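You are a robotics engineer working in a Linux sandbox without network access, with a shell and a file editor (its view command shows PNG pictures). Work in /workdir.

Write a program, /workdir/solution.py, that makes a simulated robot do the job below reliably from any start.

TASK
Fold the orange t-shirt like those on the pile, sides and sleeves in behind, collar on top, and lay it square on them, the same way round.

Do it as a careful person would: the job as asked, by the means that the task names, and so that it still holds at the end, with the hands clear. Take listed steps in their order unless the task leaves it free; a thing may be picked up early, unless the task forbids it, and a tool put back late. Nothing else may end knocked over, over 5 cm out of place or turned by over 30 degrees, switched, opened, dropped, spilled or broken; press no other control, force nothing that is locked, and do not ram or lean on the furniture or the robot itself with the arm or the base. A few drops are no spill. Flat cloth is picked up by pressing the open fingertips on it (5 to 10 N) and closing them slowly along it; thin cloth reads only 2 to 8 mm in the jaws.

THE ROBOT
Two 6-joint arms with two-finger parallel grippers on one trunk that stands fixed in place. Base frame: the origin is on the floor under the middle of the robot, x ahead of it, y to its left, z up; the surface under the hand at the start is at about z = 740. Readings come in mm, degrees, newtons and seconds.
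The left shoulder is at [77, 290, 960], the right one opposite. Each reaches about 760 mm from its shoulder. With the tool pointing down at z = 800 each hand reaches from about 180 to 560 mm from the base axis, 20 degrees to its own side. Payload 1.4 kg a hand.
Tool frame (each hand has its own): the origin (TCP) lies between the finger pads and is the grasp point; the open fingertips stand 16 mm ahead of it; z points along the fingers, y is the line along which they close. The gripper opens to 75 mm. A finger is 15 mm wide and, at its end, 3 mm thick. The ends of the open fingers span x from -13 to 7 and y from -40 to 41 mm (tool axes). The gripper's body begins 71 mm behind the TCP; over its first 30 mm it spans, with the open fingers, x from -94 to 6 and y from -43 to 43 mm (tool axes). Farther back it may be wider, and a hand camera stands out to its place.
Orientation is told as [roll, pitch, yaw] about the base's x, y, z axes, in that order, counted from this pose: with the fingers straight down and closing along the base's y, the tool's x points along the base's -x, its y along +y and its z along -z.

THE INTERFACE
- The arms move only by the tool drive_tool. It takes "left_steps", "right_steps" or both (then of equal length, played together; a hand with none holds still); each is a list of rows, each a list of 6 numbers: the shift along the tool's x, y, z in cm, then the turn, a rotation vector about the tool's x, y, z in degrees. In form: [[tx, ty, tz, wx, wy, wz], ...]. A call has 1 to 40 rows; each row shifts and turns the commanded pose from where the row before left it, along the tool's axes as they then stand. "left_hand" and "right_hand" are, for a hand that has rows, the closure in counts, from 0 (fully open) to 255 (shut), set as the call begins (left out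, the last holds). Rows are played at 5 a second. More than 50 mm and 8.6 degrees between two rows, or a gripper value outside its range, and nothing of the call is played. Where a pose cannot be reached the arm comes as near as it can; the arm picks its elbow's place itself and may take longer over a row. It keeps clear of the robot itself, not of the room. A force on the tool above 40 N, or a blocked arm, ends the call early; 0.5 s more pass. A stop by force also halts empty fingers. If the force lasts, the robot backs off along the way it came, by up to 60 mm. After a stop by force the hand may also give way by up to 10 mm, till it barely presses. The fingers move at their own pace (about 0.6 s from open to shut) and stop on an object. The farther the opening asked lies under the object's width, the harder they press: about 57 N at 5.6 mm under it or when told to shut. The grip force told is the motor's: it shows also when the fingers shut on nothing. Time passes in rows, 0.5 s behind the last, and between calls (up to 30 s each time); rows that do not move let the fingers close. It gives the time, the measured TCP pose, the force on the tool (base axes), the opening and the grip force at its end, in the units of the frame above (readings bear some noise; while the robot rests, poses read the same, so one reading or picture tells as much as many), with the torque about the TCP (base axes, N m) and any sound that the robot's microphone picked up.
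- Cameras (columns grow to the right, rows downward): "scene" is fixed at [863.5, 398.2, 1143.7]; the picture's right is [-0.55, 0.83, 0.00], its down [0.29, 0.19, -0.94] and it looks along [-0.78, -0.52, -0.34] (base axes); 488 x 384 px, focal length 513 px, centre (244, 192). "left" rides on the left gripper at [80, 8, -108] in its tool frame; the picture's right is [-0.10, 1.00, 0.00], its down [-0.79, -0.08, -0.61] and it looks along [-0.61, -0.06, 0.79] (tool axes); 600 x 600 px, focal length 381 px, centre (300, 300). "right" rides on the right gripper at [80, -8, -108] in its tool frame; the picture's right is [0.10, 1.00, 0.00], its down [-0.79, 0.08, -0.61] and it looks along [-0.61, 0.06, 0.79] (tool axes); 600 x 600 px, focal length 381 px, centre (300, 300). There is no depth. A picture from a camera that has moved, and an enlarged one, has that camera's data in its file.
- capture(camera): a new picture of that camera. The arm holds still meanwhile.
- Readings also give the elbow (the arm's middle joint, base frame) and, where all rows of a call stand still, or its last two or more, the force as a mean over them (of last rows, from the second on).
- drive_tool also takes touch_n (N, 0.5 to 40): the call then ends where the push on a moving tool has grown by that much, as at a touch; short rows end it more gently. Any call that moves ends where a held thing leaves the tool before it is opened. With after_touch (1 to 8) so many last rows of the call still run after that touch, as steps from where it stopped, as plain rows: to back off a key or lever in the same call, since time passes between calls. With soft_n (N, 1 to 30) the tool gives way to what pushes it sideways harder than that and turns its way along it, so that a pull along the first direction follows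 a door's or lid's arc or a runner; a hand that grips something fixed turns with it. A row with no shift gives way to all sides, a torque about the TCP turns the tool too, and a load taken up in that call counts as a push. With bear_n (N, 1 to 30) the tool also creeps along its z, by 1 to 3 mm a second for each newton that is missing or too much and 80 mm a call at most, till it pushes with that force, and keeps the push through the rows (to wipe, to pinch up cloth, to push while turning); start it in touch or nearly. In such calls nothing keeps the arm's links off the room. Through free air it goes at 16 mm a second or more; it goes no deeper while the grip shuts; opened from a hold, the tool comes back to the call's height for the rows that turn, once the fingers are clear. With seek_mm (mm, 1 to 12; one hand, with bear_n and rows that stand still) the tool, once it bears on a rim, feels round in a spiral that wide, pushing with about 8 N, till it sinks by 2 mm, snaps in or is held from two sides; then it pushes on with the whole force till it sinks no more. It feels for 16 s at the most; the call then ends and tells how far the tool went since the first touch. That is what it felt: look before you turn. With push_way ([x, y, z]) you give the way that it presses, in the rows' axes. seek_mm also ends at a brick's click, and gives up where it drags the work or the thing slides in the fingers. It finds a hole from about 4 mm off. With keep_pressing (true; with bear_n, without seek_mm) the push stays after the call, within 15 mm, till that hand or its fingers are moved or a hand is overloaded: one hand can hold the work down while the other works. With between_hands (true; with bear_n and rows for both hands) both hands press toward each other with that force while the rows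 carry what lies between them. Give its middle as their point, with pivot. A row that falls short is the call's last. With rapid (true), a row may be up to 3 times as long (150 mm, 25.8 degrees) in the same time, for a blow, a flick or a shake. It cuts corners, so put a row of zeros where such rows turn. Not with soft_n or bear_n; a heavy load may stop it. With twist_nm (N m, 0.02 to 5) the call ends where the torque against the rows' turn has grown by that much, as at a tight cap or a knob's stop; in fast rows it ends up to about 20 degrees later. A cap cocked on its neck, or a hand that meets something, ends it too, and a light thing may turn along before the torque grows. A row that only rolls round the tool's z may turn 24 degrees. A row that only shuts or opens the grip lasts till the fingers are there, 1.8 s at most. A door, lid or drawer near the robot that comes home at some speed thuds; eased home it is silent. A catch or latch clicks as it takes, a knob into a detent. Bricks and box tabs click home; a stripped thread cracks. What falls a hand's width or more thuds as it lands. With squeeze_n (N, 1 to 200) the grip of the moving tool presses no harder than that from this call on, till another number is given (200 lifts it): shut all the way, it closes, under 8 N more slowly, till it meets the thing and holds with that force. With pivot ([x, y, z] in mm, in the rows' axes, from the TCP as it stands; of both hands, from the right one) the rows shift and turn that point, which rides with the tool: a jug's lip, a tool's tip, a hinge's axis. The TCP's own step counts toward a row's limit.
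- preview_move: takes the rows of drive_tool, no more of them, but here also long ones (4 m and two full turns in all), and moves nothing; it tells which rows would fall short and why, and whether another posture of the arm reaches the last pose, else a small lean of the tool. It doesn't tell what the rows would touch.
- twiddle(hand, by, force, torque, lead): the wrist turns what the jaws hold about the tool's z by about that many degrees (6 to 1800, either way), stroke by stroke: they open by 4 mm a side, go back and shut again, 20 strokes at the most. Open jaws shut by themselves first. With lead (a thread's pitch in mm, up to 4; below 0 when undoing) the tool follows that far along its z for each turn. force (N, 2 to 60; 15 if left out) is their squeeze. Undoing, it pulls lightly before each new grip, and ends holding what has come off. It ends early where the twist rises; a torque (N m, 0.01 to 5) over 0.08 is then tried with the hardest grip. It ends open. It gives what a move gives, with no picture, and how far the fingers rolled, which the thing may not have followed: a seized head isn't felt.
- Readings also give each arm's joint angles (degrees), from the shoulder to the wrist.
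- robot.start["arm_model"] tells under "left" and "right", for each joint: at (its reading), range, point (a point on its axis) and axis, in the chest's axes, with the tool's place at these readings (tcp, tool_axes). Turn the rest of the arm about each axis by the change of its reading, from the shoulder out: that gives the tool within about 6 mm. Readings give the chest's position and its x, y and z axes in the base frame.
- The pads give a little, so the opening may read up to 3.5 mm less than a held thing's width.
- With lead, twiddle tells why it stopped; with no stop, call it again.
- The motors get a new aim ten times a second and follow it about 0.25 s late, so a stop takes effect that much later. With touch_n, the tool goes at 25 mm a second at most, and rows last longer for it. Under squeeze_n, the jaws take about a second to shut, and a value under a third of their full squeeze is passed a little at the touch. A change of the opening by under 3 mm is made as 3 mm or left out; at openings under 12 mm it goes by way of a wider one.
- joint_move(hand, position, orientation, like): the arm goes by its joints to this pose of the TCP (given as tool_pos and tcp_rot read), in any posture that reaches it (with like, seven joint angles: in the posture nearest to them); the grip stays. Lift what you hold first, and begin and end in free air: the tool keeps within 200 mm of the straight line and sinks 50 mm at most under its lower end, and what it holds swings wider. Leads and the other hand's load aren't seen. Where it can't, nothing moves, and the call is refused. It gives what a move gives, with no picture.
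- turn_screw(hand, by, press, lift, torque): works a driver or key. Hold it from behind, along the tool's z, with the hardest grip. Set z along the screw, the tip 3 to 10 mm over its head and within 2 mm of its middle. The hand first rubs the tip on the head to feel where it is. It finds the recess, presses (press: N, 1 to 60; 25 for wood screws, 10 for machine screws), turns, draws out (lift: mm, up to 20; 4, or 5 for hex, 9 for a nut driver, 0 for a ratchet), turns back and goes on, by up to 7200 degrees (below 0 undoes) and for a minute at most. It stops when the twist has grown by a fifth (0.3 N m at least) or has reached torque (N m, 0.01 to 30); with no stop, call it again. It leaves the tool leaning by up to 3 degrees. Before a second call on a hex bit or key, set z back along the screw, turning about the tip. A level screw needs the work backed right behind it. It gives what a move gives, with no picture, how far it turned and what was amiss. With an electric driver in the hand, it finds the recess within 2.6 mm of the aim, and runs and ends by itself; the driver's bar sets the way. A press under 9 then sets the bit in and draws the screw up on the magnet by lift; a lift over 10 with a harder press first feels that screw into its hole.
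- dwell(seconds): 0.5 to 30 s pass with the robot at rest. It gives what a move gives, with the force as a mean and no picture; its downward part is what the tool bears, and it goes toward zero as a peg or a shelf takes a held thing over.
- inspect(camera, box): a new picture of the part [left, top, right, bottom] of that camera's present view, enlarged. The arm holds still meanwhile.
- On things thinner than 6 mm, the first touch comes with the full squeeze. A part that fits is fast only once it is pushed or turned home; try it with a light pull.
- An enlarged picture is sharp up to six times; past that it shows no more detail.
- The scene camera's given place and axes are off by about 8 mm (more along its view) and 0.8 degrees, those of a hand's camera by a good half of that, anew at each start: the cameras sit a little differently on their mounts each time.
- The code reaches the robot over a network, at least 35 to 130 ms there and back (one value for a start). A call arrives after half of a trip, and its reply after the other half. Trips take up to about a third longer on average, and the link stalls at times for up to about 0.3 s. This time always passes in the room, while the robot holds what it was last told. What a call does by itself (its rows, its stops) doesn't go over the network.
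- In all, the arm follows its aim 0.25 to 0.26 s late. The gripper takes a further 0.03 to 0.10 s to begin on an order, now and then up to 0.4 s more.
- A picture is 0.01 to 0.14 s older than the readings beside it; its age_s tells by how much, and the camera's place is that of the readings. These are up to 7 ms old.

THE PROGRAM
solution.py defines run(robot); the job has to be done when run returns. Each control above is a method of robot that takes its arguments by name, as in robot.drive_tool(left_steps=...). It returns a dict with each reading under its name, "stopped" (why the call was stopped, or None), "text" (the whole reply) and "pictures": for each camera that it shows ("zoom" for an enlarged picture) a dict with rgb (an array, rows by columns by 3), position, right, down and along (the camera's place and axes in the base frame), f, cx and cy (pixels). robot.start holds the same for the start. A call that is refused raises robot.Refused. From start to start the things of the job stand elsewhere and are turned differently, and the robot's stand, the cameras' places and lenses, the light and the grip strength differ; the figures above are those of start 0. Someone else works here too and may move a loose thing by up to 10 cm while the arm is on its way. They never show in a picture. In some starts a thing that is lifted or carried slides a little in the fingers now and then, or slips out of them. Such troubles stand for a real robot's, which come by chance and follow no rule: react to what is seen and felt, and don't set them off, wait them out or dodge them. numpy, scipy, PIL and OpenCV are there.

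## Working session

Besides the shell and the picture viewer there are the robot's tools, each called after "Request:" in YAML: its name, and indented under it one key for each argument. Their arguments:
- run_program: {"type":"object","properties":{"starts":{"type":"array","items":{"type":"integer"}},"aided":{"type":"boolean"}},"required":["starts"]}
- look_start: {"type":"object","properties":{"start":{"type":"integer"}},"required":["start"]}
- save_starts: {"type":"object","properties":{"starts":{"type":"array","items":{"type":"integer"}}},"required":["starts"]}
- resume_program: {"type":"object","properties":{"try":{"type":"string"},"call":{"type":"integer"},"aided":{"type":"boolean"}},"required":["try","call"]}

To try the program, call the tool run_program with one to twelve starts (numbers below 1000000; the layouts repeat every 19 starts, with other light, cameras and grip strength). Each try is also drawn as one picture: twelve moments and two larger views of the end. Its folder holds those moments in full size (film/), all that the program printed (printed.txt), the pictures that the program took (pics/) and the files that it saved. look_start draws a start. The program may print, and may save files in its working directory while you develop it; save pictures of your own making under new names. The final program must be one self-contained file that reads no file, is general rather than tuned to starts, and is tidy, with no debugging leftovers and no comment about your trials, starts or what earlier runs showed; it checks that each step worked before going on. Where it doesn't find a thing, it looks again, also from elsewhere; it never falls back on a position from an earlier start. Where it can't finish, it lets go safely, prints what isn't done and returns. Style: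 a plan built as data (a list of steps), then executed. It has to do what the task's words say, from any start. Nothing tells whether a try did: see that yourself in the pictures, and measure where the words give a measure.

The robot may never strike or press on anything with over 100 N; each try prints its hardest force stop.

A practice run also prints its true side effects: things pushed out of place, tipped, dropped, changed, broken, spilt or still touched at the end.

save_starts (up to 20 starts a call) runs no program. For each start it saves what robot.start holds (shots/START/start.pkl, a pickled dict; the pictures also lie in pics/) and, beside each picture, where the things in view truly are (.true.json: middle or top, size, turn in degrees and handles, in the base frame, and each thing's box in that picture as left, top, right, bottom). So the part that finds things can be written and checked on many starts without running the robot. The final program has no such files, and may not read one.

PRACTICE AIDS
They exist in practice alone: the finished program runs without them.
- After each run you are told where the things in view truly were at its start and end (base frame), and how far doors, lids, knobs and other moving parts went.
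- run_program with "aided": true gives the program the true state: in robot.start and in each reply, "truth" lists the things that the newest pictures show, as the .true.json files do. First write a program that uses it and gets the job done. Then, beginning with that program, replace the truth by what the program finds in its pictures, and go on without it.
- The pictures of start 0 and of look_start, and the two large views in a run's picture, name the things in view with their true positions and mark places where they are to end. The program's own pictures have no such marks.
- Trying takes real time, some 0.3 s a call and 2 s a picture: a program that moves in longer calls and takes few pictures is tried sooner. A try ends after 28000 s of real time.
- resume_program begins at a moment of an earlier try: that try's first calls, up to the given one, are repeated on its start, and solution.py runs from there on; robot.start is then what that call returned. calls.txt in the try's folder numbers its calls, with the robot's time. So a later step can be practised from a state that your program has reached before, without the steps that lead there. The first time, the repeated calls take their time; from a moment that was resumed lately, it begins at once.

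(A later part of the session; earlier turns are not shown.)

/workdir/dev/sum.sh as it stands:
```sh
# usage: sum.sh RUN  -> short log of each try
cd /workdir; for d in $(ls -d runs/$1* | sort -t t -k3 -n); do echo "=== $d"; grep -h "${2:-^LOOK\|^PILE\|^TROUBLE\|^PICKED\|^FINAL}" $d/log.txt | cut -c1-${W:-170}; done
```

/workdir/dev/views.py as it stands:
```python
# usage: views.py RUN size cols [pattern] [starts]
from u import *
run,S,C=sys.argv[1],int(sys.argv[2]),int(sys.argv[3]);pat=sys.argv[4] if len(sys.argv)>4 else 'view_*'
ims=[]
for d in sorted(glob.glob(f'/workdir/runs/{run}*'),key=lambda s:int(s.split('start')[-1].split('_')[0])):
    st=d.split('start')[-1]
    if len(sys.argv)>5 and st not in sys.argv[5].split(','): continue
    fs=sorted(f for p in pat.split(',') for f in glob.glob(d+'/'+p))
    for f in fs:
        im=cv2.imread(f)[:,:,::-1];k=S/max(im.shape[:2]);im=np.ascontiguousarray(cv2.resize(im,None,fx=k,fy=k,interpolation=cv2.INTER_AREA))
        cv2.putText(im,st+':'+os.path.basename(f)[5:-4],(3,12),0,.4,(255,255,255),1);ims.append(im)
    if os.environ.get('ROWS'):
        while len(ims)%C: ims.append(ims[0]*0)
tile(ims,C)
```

Request:
run_program:
  starts: [22,24,25,21,28,29,31,35,26,20,30,36]
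  aided: true

```text
start 22: the program ran to its end; ended at 340 s after 161 calls; force stops 0; side effects: none; picture: runs/026_start22/film.png
truly, at the start (base frame, mm): orange t-shirt middle [537.0, 170.0, 766.0], its own corners (two of the hem, then the upper outer ends) [[556.0, 166.0, 741.0], [514.0, 218.0, 741.0], [488.0, 251.0, 745.0], [613.0, 106.0, 741.0]], the middle of its top edge [521.0, 283.0, 741.0], 24% lying open; folded orange t-shirt middle [463.0, -253.0, 771.0], turned -89.0 degrees; folded orange t-shirt middle [461.0, -250.0, 750.0], turned -91.0 degrees
truly, at the end (base frame, mm): orange t-shirt middle [464.0, -253.0, 793.0], its own corners (two of the hem, then the upper outer ends) [[545.0, -207.0, 787.0], [538.0, -358.0, 769.0], [547.0, -286.0, 786.0], [458.0, -223.0, 810.0]], the middle of its top edge [582.0, -219.0, 779.0], 34% lying open; folded orange t-shirt middle [463.0, -253.0, 771.0], turned -89.0 degrees; folded orange t-shirt middle [461.0, -250.0, 750.0], turned -91.0 degrees

start 24: the program ran to its end; ended at 395 s after 193 calls; force stops 0; side effects: none; picture: runs/026_start24/film.png
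truly, at the start (base frame, mm): orange t-shirt middle [443.0, 48.0, 766.0], its own corners (two of the hem, then the upper outer ends) [[459.0, 39.0, 741.0], [434.0, 101.0, 741.0], [418.0, 140.0, 745.0], [497.0, -35.0, 741.0]], the middle of its top edge [460.0, 161.0, 741.0], 24% lying open; folded orange t-shirt middle [463.0, -353.0, 771.0], turned -89.0 degrees; folded orange t-shirt middle [461.0, -350.0, 750.0], turned -91.0 degrees
truly, at the end (base frame, mm): orange t-shirt middle [490.0, -44.0, 747.0], its own corners (two of the hem, then the upper outer ends) [[254.0, 4.0, 744.0], [313.0, -184.0, 742.0], [584.0, -128.0, 741.0], [512.0, 84.0, 741.0]], the middle of its top edge [685.0, 14.0, 743.0], 73% lying open; folded orange t-shirt middle [463.0, -353.0, 771.0], turned -89.0 degrees; folded orange t-shirt middle [461.0, -350.0, 750.0], turned -91.0 degrees

start 25: the program ran to its end; ended at 254 s after 118 calls; force stops 0; side effects: none; picture: runs/026_start25/film.png
truly, at the start (base frame, mm): orange t-shirt middle [530.0, 174.0, 766.0], its own corners (two of the hem, then the upper outer ends) [[546.0, 164.0, 741.0], [524.0, 227.0, 741.0], [510.0, 266.0, 745.0], [580.0, 88.0, 741.0]], the middle of its top edge [553.0, 286.0, 741.0], 24% lying open; folded orange t-shirt middle [463.0, -203.0, 771.0], turned -89.0 degrees; folded orange t-shirt middle [461.0, -200.0, 750.0], turned -91.0 degrees
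truly, at the end (base frame, mm): orange t-shirt middle [458.0, -198.0, 798.0], its own corners (two of the hem, then the upper outer ends) [[531.0, -163.0, 784.0], [531.0, -273.0, 792.0], [528.0, -224.0, 789.0], [522.0, -196.0, 787.0]], the middle of its top edge [578.0, -188.0, 780.0], 29% lying open; folded orange t-shirt middle [463.0, -203.0, 771.0], turned -89.0 degrees; folded orange t-shirt middle [461.0, -200.0, 750.0], turned -91.0 degrees

start 21: the program ran to its end; ended at 228 s after 109 calls; force stops 0; side effects: none; picture: runs/026_start21/film.png
truly, at the start (base frame, mm): orange t-shirt middle [483.0, 260.0, 766.0], its own corners (two of the hem, then the upper outer ends) [[502.0, 256.0, 741.0], [461.0, 308.0, 741.0], [434.0, 341.0, 745.0], [559.0, 196.0, 741.0]], the middle of its top edge [467.0, 374.0, 741.0], 24% lying open; folded orange t-shirt middle [513.0, -203.0, 771.0], turned -89.0 degrees; folded orange t-shirt middle [511.0, -200.0, 750.0], turned -91.0 degrees
truly, at the end (base frame, mm): orange t-shirt middle [510.0, -193.0, 794.0], its own corners (two of the hem, then the upper outer ends) [[591.0, -147.0, 785.0], [579.0, -274.0, 783.0], [581.0, -211.0, 786.0], [576.0, -213.0, 790.0]], the middle of its top edge [623.0, -170.0, 783.0], 32% lying open; folded orange t-shirt middle [513.0, -203.0, 771.0], turned -89.0 degrees; folded orange t-shirt middle [511.0, -200.0, 750.0], turned -91.0 degrees

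start 28: the program ran to its end; ended at 275 s after 130 calls; force stops 0; side effects: none; picture: runs/026_start28/film.png
truly, at the start (base frame, mm): orange t-shirt middle [473.0, 46.0, 766.0], its own corners (two of the hem, then the upper outer ends) [[488.0, 35.0, 741.0], [473.0, 100.0, 741.0], [462.0, 141.0, 745.0], [515.0, -43.0, 741.0]], the middle of its top edge [506.0, 156.0, 741.0], 24% lying open; folded orange t-shirt middle [513.0, -303.0, 771.0], turned -89.0 degrees; folded orange t-shirt middle [511.0, -300.0, 750.0], turned -91.0 degrees
truly, at the end (base frame, mm): orange t-shirt middle [496.0, -305.0, 795.0], its own corners (two of the hem, then the upper outer ends) [[586.0, -238.0, 790.0], [578.0, -369.0, 793.0], [550.0, -284.0, 798.0], [542.0, -326.0, 794.0]], the middle of its top edge [608.0, -295.0, 783.0], 29% lying open; folded orange t-shirt middle [513.0, -303.0, 771.0], turned -89.0 degrees; folded orange t-shirt middle [511.0, -300.0, 750.0], turned -91.0 degrees

start 29: the program ran to its end; ended at 349 s after 166 calls; force stops 0; side effects: none; picture: runs/026_start29/film.png
truly, at the start (base frame, mm): orange t-shirt middle [498.0, 52.0, 766.0], its own corners (two of the hem, then the upper outer ends) [[513.0, 40.0, 741.0], [500.0, 106.0, 741.0], [492.0, 147.0, 745.0], [536.0, -40.0, 741.0]], the middle of its top edge [537.0, 160.0, 741.0], 24% lying open; folded orange t-shirt middle [463.0, -303.0, 771.0], turned -89.0 degrees; folded orange t-shirt middle [461.0, -300.0, 750.0], turned -91.0 degrees
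truly, at the end (base frame, mm): orange t-shirt middle [447.0, -302.0, 797.0], its own corners (two of the hem, then the upper outer ends) [[540.0, -295.0, 805.0], [537.0, -389.0, 790.0], [508.0, -319.0, 809.0], [491.0, -319.0, 794.0]], the middle of its top edge [558.0, -283.0, 794.0], 27% lying open; folded orange t-shirt middle [463.0, -303.0, 771.0], turned -89.0 degrees; folded orange t-shirt middle [461.0, -300.0, 750.0], turned -91.0 degrees

start 31: the program ran to its end; ended at 385 s after 177 calls; force stops 0; side effects: none; picture: runs/026_start31/film.png
truly, at the start (base frame, mm): orange t-shirt middle [486.0, 245.0, 766.0], its own corners (two of the hem, then the upper outer ends) [[505.0, 247.0, 741.0], [451.0, 285.0, 741.0], [416.0, 308.0, 745.0], [577.0, 205.0, 741.0]], the middle of its top edge [438.0, 350.0, 741.0], 24% lying open; folded orange t-shirt middle [463.0, -203.0, 771.0], turned -89.0 degrees; folded orange t-shirt middle [461.0, -200.0, 750.0], turned -91.0 degrees
truly, at the end (base frame, mm): orange t-shirt middle [470.0, 131.0, 748.0], its own corners (two of the hem, then the upper outer ends) [[246.0, 116.0, 742.0], [261.0, 38.0, 742.0], [552.0, 197.0, 745.0], [585.0, 119.0, 741.0]], the middle of its top edge [661.0, 170.0, 742.0], 50% lying open

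start 35: the program ran to its end; ended at 394 s after 177 calls; force stops 0; side effects: none; picture: runs/026_start35/film.png
truly, at the start (base frame, mm): orange t-shirt middle [469.0, 178.0, 766.0], its own corners (two of the hem, then the upper outer ends) [[486.0, 168.0, 741.0], [463.0, 231.0, 741.0], [447.0, 270.0, 745.0], [521.0, 93.0, 741.0]], the middle of its top edge [489.0, 291.0, 741.0], 24% lying open; folded orange t-shirt middle [513.0, -253.0, 771.0], turned -89.0 degrees; folded orange t-shirt middle [511.0, -250.0, 750.0], turned -91.0 degrees
truly, at the end (base frame, mm): orange t-shirt middle [501.0, -252.0, 796.0], its own corners (two of the hem, then the upper outer ends) [[599.0, -205.0, 795.0], [580.0, -323.0, 794.0], [556.0, -256.0, 790.0], [551.0, -237.0, 795.0]], the middle of its top edge [614.0, -257.0, 783.0], 29% lying open

start 26: the program ran to its end; ended at 371 s after 167 calls; force stops 0; side effects: none; picture: runs/026_start26/film.png
truly, at the start (base frame, mm): orange t-shirt middle [506.0, 24.0, 766.0], its own corners (two of the hem, then the upper outer ends) [[519.0, 11.0, 741.0], [512.0, 77.0, 741.0], [507.0, 119.0, 745.0], [536.0, -70.0, 741.0]], the middle of its top edge [553.0, 129.0, 741.0], 24% lying open; folded orange t-shirt middle [463.0, -353.0, 771.0], turned -89.0 degrees; folded orange t-shirt middle [461.0, -350.0, 750.0], turned -91.0 degrees
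truly, at the end (base frame, mm): orange t-shirt middle [447.0, -350.0, 798.0], its own corners (two of the hem, then the upper outer ends) [[518.0, -306.0, 788.0], [528.0, -423.0, 791.0], [497.0, -346.0, 806.0], [502.0, -359.0, 792.0]], the middle of its top edge [554.0, -351.0, 786.0], 27% lying open; folded orange t-shirt middle [463.0, -353.0, 771.0], turned -89.0 degrees; folded orange t-shirt middle [461.0, -350.0, 750.0], turned -91.0 degrees

start 20: the program ran to its end; ended at 383 s after 192 calls; force stops 0; side effects: none; picture: runs/026_start20/film.png
truly, at the start (base frame, mm): orange t-shirt middle [482.0, 164.0, 766.0], its own corners (two of the hem, then the upper outer ends) [[495.0, 178.0, 741.0], [429.0, 169.0, 741.0], [387.0, 162.0, 745.0], [576.0, 196.0, 741.0]], the middle of its top edge [376.0, 208.0, 741.0], 24% lying open
truly, at the end (base frame, mm): orange t-shirt middle [471.0, 171.0, 744.0], its own corners (two of the hem, then the upper outer ends) [[215.0, 244.0, 750.0], [332.0, -8.0, 686.0], [606.0, 35.0, 741.0], [555.0, 370.0, 745.0]], the middle of its top edge [651.0, 246.0, 742.0], 88% lying open

start 30: the program ran to its end; ended at 466 s after 208 calls; force stops 0; side effects: none; picture: runs/026_start30/film.png
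truly, at the start (base frame, mm): orange t-shirt middle [415.0, -329.0, 766.0], its own corners (two of the hem, then the upper outer ends) [[422.0, -346.0, 741.0], [441.0, -282.0, 741.0], [452.0, -241.0, 745.0], [407.0, -428.0, 741.0]], the middle of its top edge [498.0, -249.0, 741.0], 24% lying open; folded orange t-shirt middle [148.0, -577.0, 771.0], turned -134.0 degrees; folded orange t-shirt middle [150.0, -573.0, 750.0], turned -136.0 degrees
truly, at the end (base frame, mm): orange t-shirt middle [506.0, -170.0, 747.0], its own corners (two of the hem, then the upper outer ends) [[748.0, -203.0, 749.0], [592.0, -26.0, 746.0], [402.0, -77.0, 741.0], [477.0, -382.0, 741.0]], the middle of its top edge [351.0, -255.0, 745.0], 74% lying open

start 36: the program ran to its end; ended at 415 s after 195 calls; force stops 0; side effects: none; picture: runs/026_start36/film.png
truly, at the start (base frame, mm): orange t-shirt middle [401.0, 89.0, 766.0], its own corners (two of the hem, then the upper outer ends) [[420.0, 91.0, 741.0], [366.0, 130.0, 741.0], [331.0, 154.0, 745.0], [491.0, 49.0, 741.0]], the middle of its top edge [354.0, 194.0, 741.0], 24% lying open
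truly, at the end (base frame, mm): orange t-shirt middle [565.0, 138.0, 746.0], its own corners (two of the hem, then the upper outer ends) [[385.0, 331.0, 743.0], [337.0, 35.0, 751.0], [613.0, -77.0, 741.0], [702.0, 271.0, 742.0]], the middle of its top edge [736.0, 100.0, 742.0], 89% lying open
```

```bash
cd /workdir; W=230 sh dev/sum.sh 026 '^TROUBLE\|^X3\|^PACKET'; for d in runs/026*; do echo $d $(grep -A30 ^X3 $d/log.txt | grep PICKED); done; cd dev; python3 views.py 026 380 4 'view_*x3*,view_*ps*'
```

```text
=== runs/026_start20
TROUBLE the left hand holds no cloth
TROUBLE the left hand holds no cloth
=== runs/026_start21
X3 variant 20 72 8 140
PACKET x3 [ 479.4 -191.8] 4.0 ends [ 12. 251.] [ 15. 254.] [ 20. 250.] [ 23. 241.] [ 32. 236.] edges [-154.   76.] [-148.   87.] [-142.   83.] [-134.   80.] [-121.   83.]
=== runs/026_start22
X3 variant 20 56 8 140
PACKET x3 [ 444.5 -242.1] 2.0 ends [ 16. 258.] [  7. 263.] [ 22. 259.] [ 28. 247.] [ 29. 231.] edges [-123.   83.] [-150.   91.] [-146.   84.] [-144.   83.] [-135.   81.]
=== runs/026_start24
=== runs/026_start25
X3 variant 42 56 8 140
PACKET x3 [ 434.5 -185.7] -0.5 ends [ 10. 247.] [  6. 250.] [ 20. 250.] [ 10. 240.] [ 17. 234.] edges [-124.   79.] [-125.   87.] [-116.   85.] [-116.   84.] [-114.   83.]
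=== runs/026_start26
X3 variant 38 64 8 140
PACKET x3 [ 441.6 -328.2] 4.0 ends [ 26. 239.] [ 28. 245.] [ 38. 248.] [ 28. 244.] [ 36. 241.] edges [-94.  80.] [-98.  95.] [-101.   95.] [-101.   94.] [-100.   90.]
=== runs/026_start28
X3 variant 32 72 8 140
PACKET x3 [ 473.1 -299.4] 0.0 ends [ 20. 232.] [ 14. 234.] [ 24. 240.] [ 14. 243.] [ 18. 241.] edges [-104.   95.] [-114.   98.] [-108.   97.] [-106.   95.] [-99. 108.]
=== runs/026_start29
X3 variant 42 72 8 140
PACKET x3 [ 426.9 -275. ] 6.0 ends [ 19. 230.] [ 21. 235.] [ 17. 233.] [ 14. 224.] [ 46. 219.] edges [-116.   69.] [-124.   73.] [-128.   75.] [-122.   76.] [-110.   82.]
=== runs/026_start30
=== runs/026_start31
TROUBLE a move was cut short: stopped in row 1 (left hand): the arm was blocked (arm near the other arm); the commanded pose is now the measured one
=== runs/026_start35
X3 variant 26 64 8 140
PACKET x3 [ 490.3 -241.6] 0.0 ends [ 17. 217.] [  7. 227.] [ 15. 236.] [  2. 239.] [  9. 239.] edges [-102.  106.] [-99. 114.] [-101.  112.] [-101.  107.] [-93. 104.]
=== runs/026_start36
runs/026_start20
runs/026_start21 PICKED [6.3, 4.2]
runs/026_start22 PICKED [8.2, 2.5]
runs/026_start24
runs/026_start25 PICKED [4.8, 6.9]
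runs/026_start26 PICKED [7.6, 6.8]
runs/026_start28 PICKED [6.9, 7.8]
runs/026_start29 PICKED [7.8, 6.5]
runs/026_start30
runs/026_start31
runs/026_start35 PICKED [6.2, 6.6]
runs/026_start36
```

View /workdir/pics/a.png

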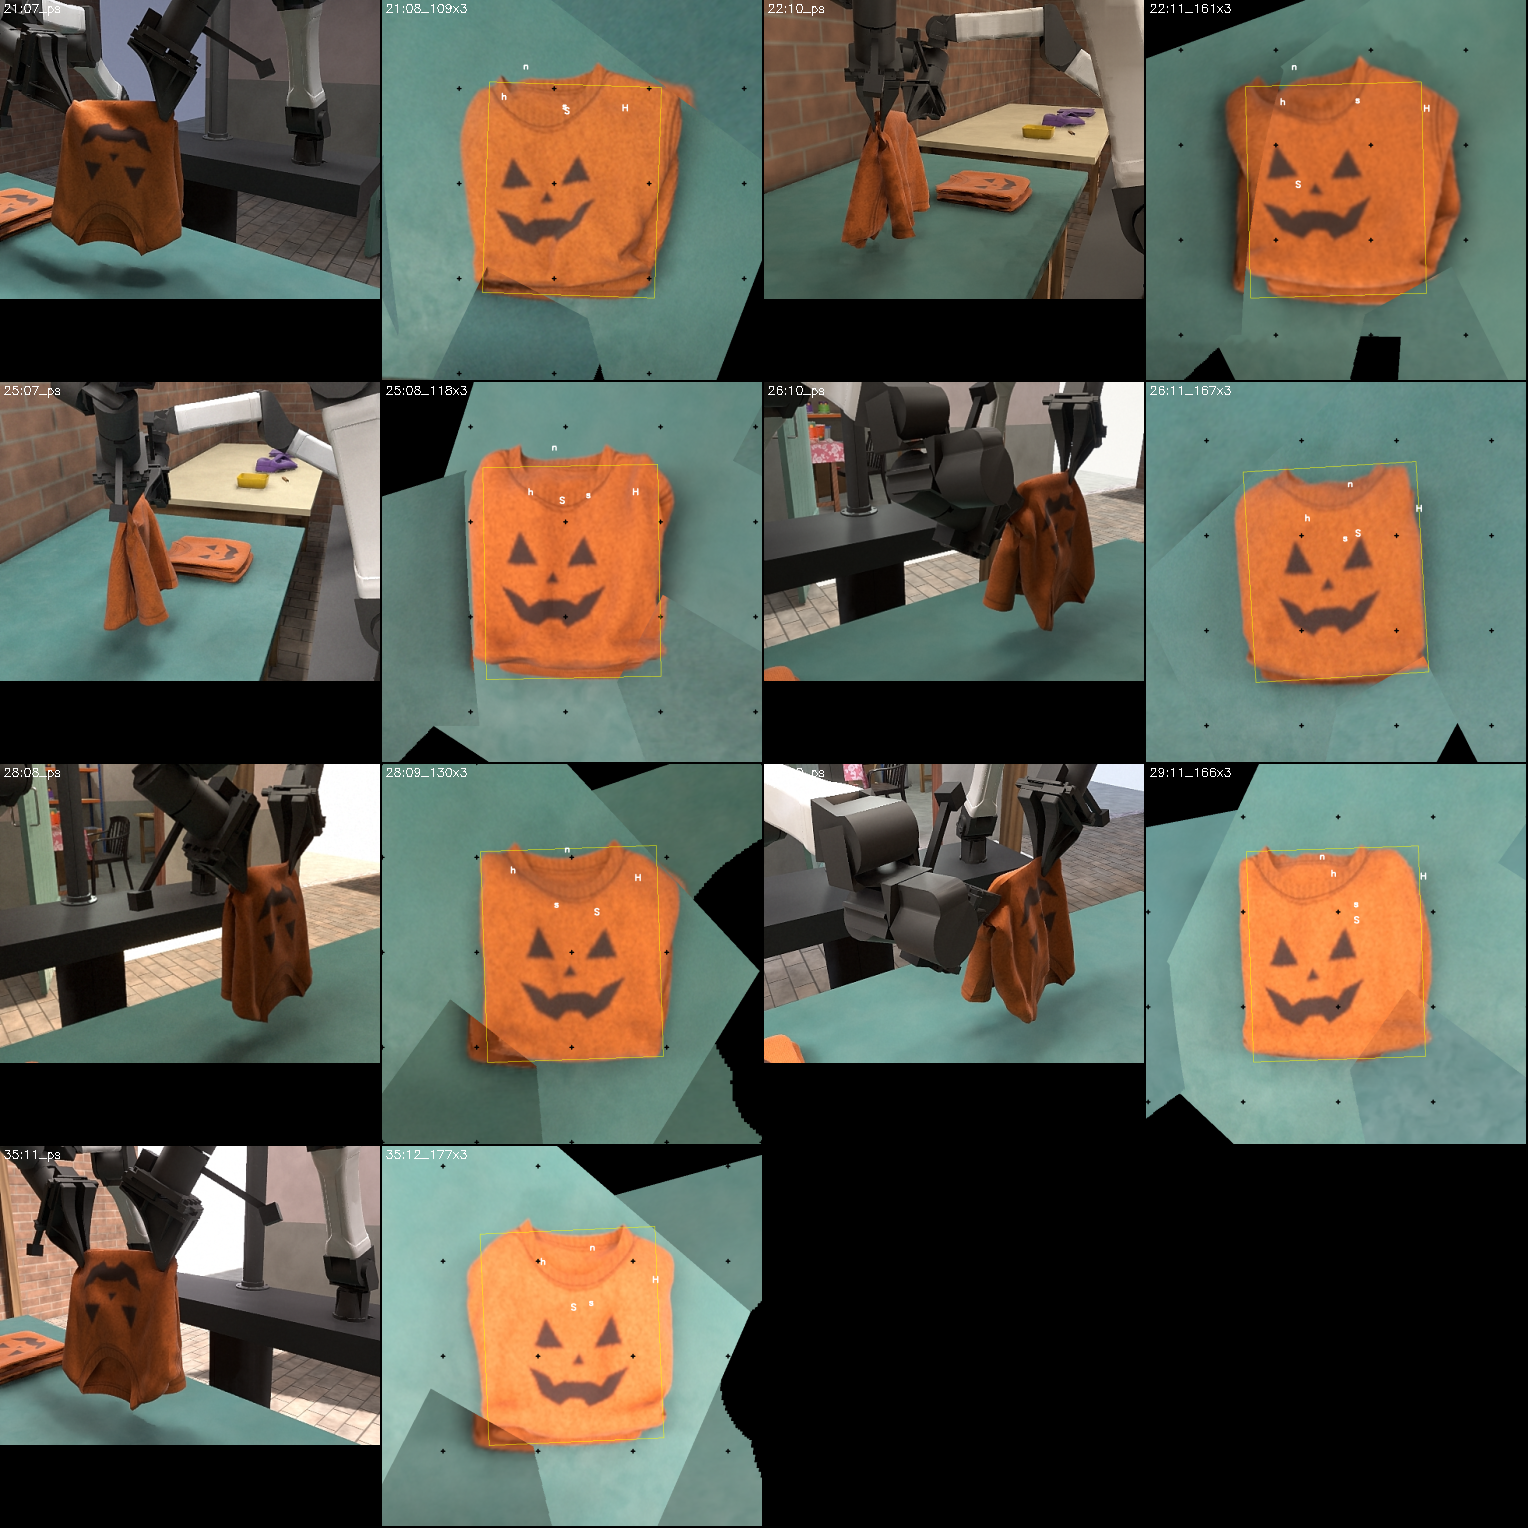

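```bash
cd /workdir; cd dev; ROWS=1 python3 views.py 026 250 7 'view_*spread*,view_*fold_s*' 21,22,24,25,26
```

```text
(no output)
```

View /workdir/pics/a.png

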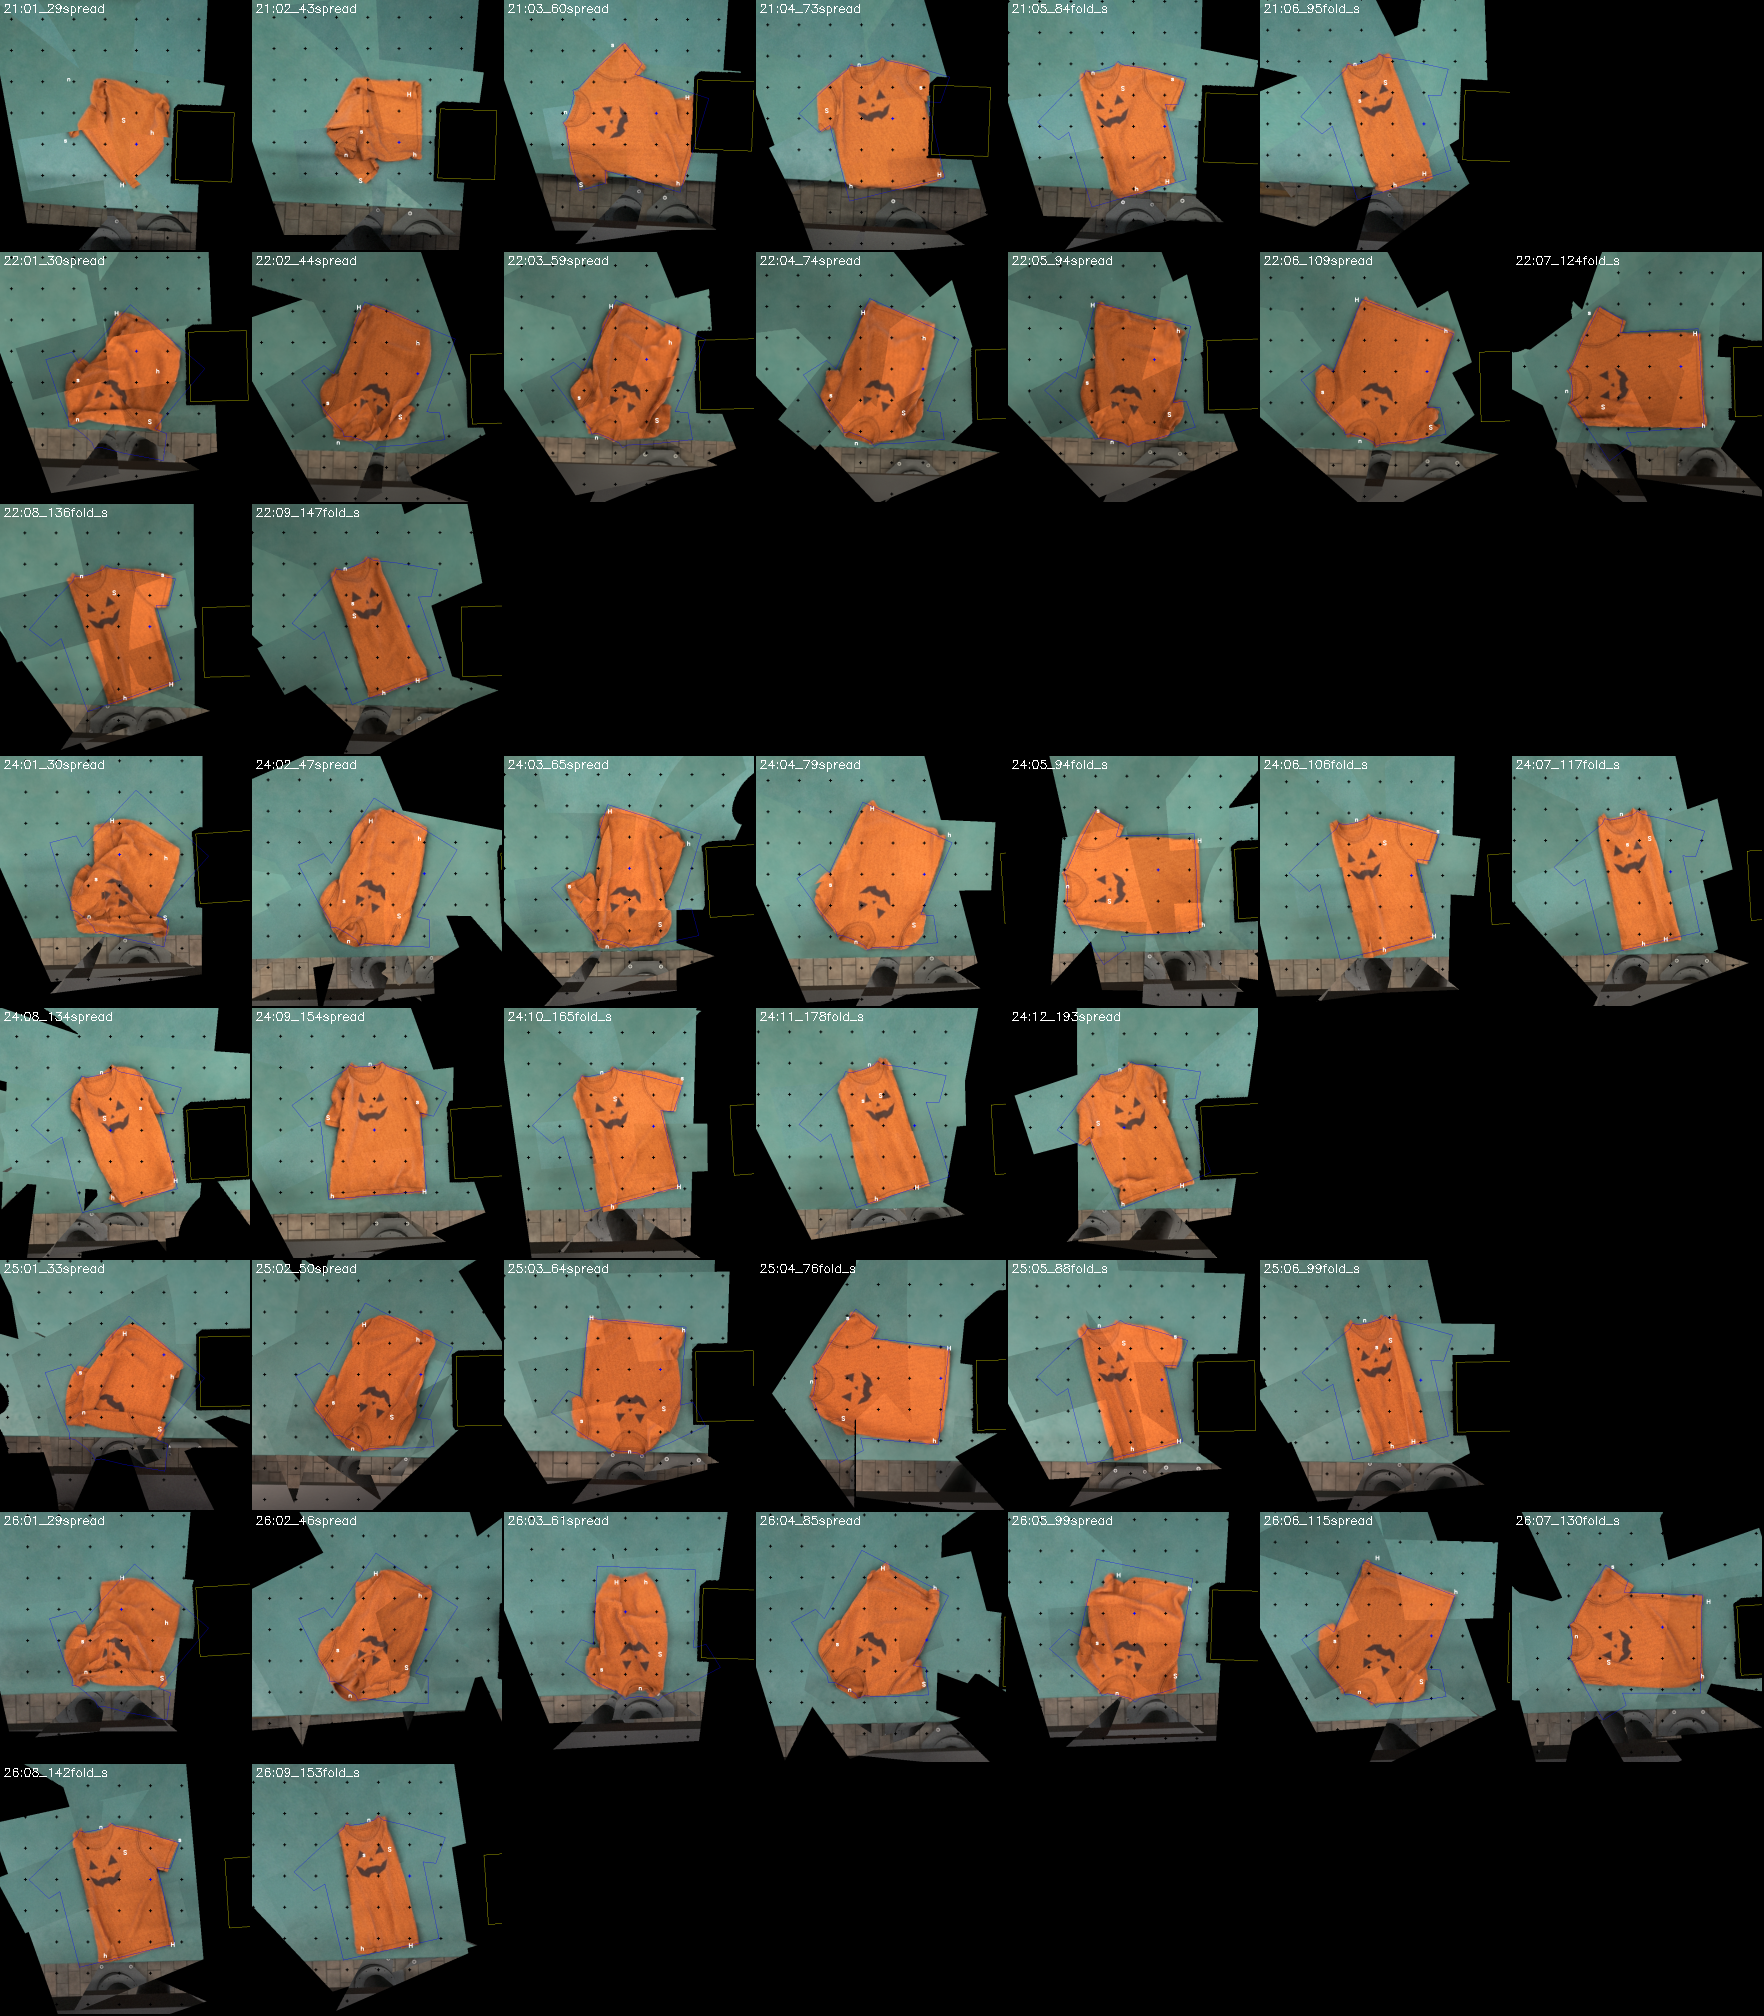

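```bash
cd /workdir; for d in runs/026*; do echo == $d; grep -h -A1 "^LOOK.*fold_s" $d/log.txt | grep -v '^--' | paste - - | sed 's/front.*open//; s/top.*band/b/; s/\. / /g; s/\.\]/]/g; s/  */ /g; s/\[ /[/g; s/LOOK //; s/fold_s mid//' | cut -c1-220; done; cd dev; ROWS=1 python3 views.py 026 160 12 'view_*spread*,view_*fold_s*' 20,28,29,30,31,35,36
```

```text
== runs/026_start20
== runs/026_start21
84  [489.5 141.9] 16 0.67 b 1 	 ends [18 419] [10 420] [20 426] [5 408] [7 401] edges [-158 83] [-230 84] [-149 83] [-146 78] [-131 83] pr [150.5 11.2]
95  [506.4 127.5] 18 0.51 b 1 	 ends [5 434] [2 426] [14 424] [1 425] [6 421] edges [-82 84] [-87 86] [-89 90] [-93 95] [-96 93] pr [140.2 2.7]
== runs/026_start22
124  [450.7 147.4] 94 0.89 b 1 	 ends [11 430] [0 430] [8 430] [-3 428] [3 428] edges [-173 130] [-230 138] [-156 146] [-154 151] [-149 159] pr [147 5.1]
136  [479.7 120.1] 19 0.71 b 1 	 ends [16 431] [10 431] [11 431] [-6 430] [-2 428] edges [-174 83] [-222 82] [-150 83] [-145 82] [-141 85] pr [144 9]
147  [502.8 106.7] 20 0.51 b 1 	 ends [6 431] [0 427] [13 425] [0 426] [4 425] edges [-80 83] [-85 83] [-89 87] [-92 91] [-101 96] pr [139.5 1.6]
== runs/026_start24
94  [449.3 88 ] 93 0.88 b 1 	 ends [8 435] [-3 435] [4 434] [2 431] [9 432] edges [-174 117] [-232 137] [-155 151] [-152 157] [-141 156] pr [151.1 8 ]
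106  [474.9 127.2] 14 0.71 b 1 	 ends [11 435] [4 434] [10 436] [-5 441] [-10 439] edges [-173 86] [-226 84] [-152 84] [-151 82] [-149 80] pr [150.7 10.2]
117  [476.6 109.3] 14 0.51 b 0 	 ends [4 432] [0 431] [6 427] [-14 427] [-13 425] edges [-86 87] [-89 88] [-91 89] [-91 91] [-92 95] pr [141.8 6.2]
165  [471.4 123.1] 15 0.76 b 1 	 ends [12 426] [4 426] [15 426] [5 436] [13 443] edges [-196 97] [-230 85] [-165 85] [-163 93] [-157 104] pr [146 -5.5]
178  [488.8 103.8] 18 0.55 b 1 	 ends [-4 428] [1 428] [11 423] [12 423] [20 426] edges [-90 97] [-91 98] [-89 105] [-89 117] [-89 117] pr [138 -11.8]
== runs/026_start25
76  [465.5 201.5] 84 0.88 b 1 	 ends [10 432] [-1 433] [4 434] [1 432] [10 432] edges [-179 115] [-227 154] [-157 154] [-152 154] [-151 156] pr [150 3.5]
88  [472.6 135.2] 14 0.69 b 1 	 ends [13 431] [9 432] [10 434] [-4 433] [-9 431] edges [-177 85] [-221 84] [-152 80] [-149 77] [-148 74] pr [144.4 7.4]
99  [488.9 115.8] 14 0.52 b 1 	 ends [9 428] [4 427] [10 426] [-6 425] [-6 427] edges [-90 87] [-91 92] [-94 93] [-95 94] [-92 90] pr [140.8 10.3]
== runs/026_start26
130  [448.7 87.5] 89 0.84 b 1 	 ends [12 422] [4 422] [13 422] [8 425] [15 426] edges [-163 130] [-228 137] [-160 139] [-158 141] [-153 135] pr [156.3 9.5]
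142  [462.9 125 ] 14 0.72 b 1 	 ends [15 424] [7 425] [16 429] [-5 433] [1 431] edges [-171 84] [-223 84] [-154 84] [-157 83] [-154 86] pr [148.7 6.8]
153  [472.7 106.2] 13 0.52 b 1 	 ends [5 428] [1 428] [16 423] [2 421] [11 421] edges [-79 82] [-86 86] [-92 92] [-91 98] [-94 109] pr [137.1 -0 ]
== runs/026_start28
93  [475.9 108.2] 100 0.85 b 1 	 ends [18 419] [10 419] [21 418] [13 420] [17 422] edges [-166 108] [-232 142] [-155 153] [-153 156] [-152 153] pr [153.7 3.4]
105  [480.6 137.4] 16 0.73 b 1 	 ends [17 429] [11 429] [17 431] [7 419] [2 415] edges [-181 82] [-221 83] [-156 85] [-157 87] [-157 88] pr [148.7 2.7]
116  [486.2 116.6] 14 0.51 b 1 	 ends [-3 427] [-5 426] [10 429] [1 425] [2 421] edges [-82 83] [-85 85] [-88 88] [-92 91] [-92 100] pr [138.1 4.1]
== runs/026_start29
124  [444.3 125.6] 92 0.87 b 1 	 ends [8 429] [-1 430] [10 429] [-1 427] [7 428] edges [-182 117] [-230 125] [-158 135] [-153 139] [-152 142] pr [149.7 4.5]
136  [466.2 118.1] 17 0.71 b 1 	 ends [14 428] [9 428] [13 428] [-2 432] [-3 435] edges [-177 83] [-219 81] [-150 82] [-144 83] [-142 84] pr [146.7 8.1]
147  [484 103.7] 17 0.5 b 1 	 ends [4 429] [2 430] [13 423] [2 423] [2 423] edges [-81 83] [-86 84] [-87 86] [-89 88] [-92 93] pr [137.2 10.4]
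== runs/026_start30
== runs/026_start31
89  [466.6 132.8] 13 0.75 b 1 	 ends [11 425] [6 426] [13 430] [-4 426] [0 419] edges [-193 88] [-236 93] [-167 93] [-161 90] [-160 88] pr [135.6 -10 ]
100  [478.5 135.5] 13 0.53 b 0 	 ends [-8 433] [6 433] [10 424] [7 420] [13 419] edges [-86 88] [-91 92] [-96 96] [-98 99] [-102 101] pr [126 -22.9]
141  [522.6 57.2] -12 0.85 b 1 	 ends [7 430] [1 430] [7 433] [-2 429] [2 426] edges [-147 162] [-160 184] [-149 152] [-152 154] [-156 149] pr [148.9 13.1]
155  [470.7 52.3] 17 0.91 b 1 	 ends [15 429] [3 428] [16 428] [4 427] [12 427] edges [-182 175] [-207 195] [-159 158] [-149 155] [-127 157] pr [151.8 4.3]
166  [473.8 126.7] 13 0.75 b 1 	 ends [10 427] [2 427] [14 430] [-1 433] [6 429] edges [-191 89] [-232 88] [-164 88] [-159 90] [-161 90] pr [146.4 -0.4]
177  [470.9 112.4] 14 0.5 b 0 	 ends [-11 425] [-3 426] [11 425] [12 425] [13 424] edges [-81 85] [-85 83] [-87 85] [-87 89] [-92 91] pr [134.7 -14.9]
== runs/026_start35
94  [474.7 151.3] 96 0.84 b 1 	 ends [12 425] [1 425] [7 426] [8 428] [16 428] edges [-171 128] [-233 139] [-154 148] [-143 156] [-138 162] pr [156.7 5.4]
109  [507.5 152.5] 13 0.68 b 0 	 ends [18 433] [12 434] [9 440] [-11 431] [-8 428] edges [-165 85] [-222 84] [-145 79] [-145 75] [-148 70] pr [154.4 8.8]
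152  [491.4 143.4] 14 0.72 b 1 	 ends [18 431] [9 430] [11 426] [4 415] [9 411] edges [-188 91] [-229 88] [-160 85] [-153 82] [-146 80] pr [156.7 -2 ]
163  [495.2 128.6] 13 0.54 b 1 	 ends [7 440] [3 438] [12 429] [0 419] [7 415] edges [-89 106] [-93 98] [-93 96] [-93 93] [-93 93] pr [151 -5.3]
== runs/026_start36
107  [440 238.3] 81 0.87 b 1 	 ends [12 432] [3 432] [12 431] [1 429] [11 429] edges [-177 129] [-228 135] [-161 132] [-159 130] [-153 128] pr [146.5 3.8]
119  [484.7 130.3] 15 0.73 b 1 	 ends [14 427] [10 428] [20 430] [-3 434] [-2 435] edges [-172 69] [-225 79] [-157 85] [-158 95] [-158 95] pr [137.8 -3.3]
131  [499.6 112.4] 14 0.53 b 0 	 ends [-5 423] [-5 421] [17 422] [7 427] [12 427] edges [-84 81] [-88 86] [-89 97] [-90 103] [-91 109] pr [125.9 -4.5]
```

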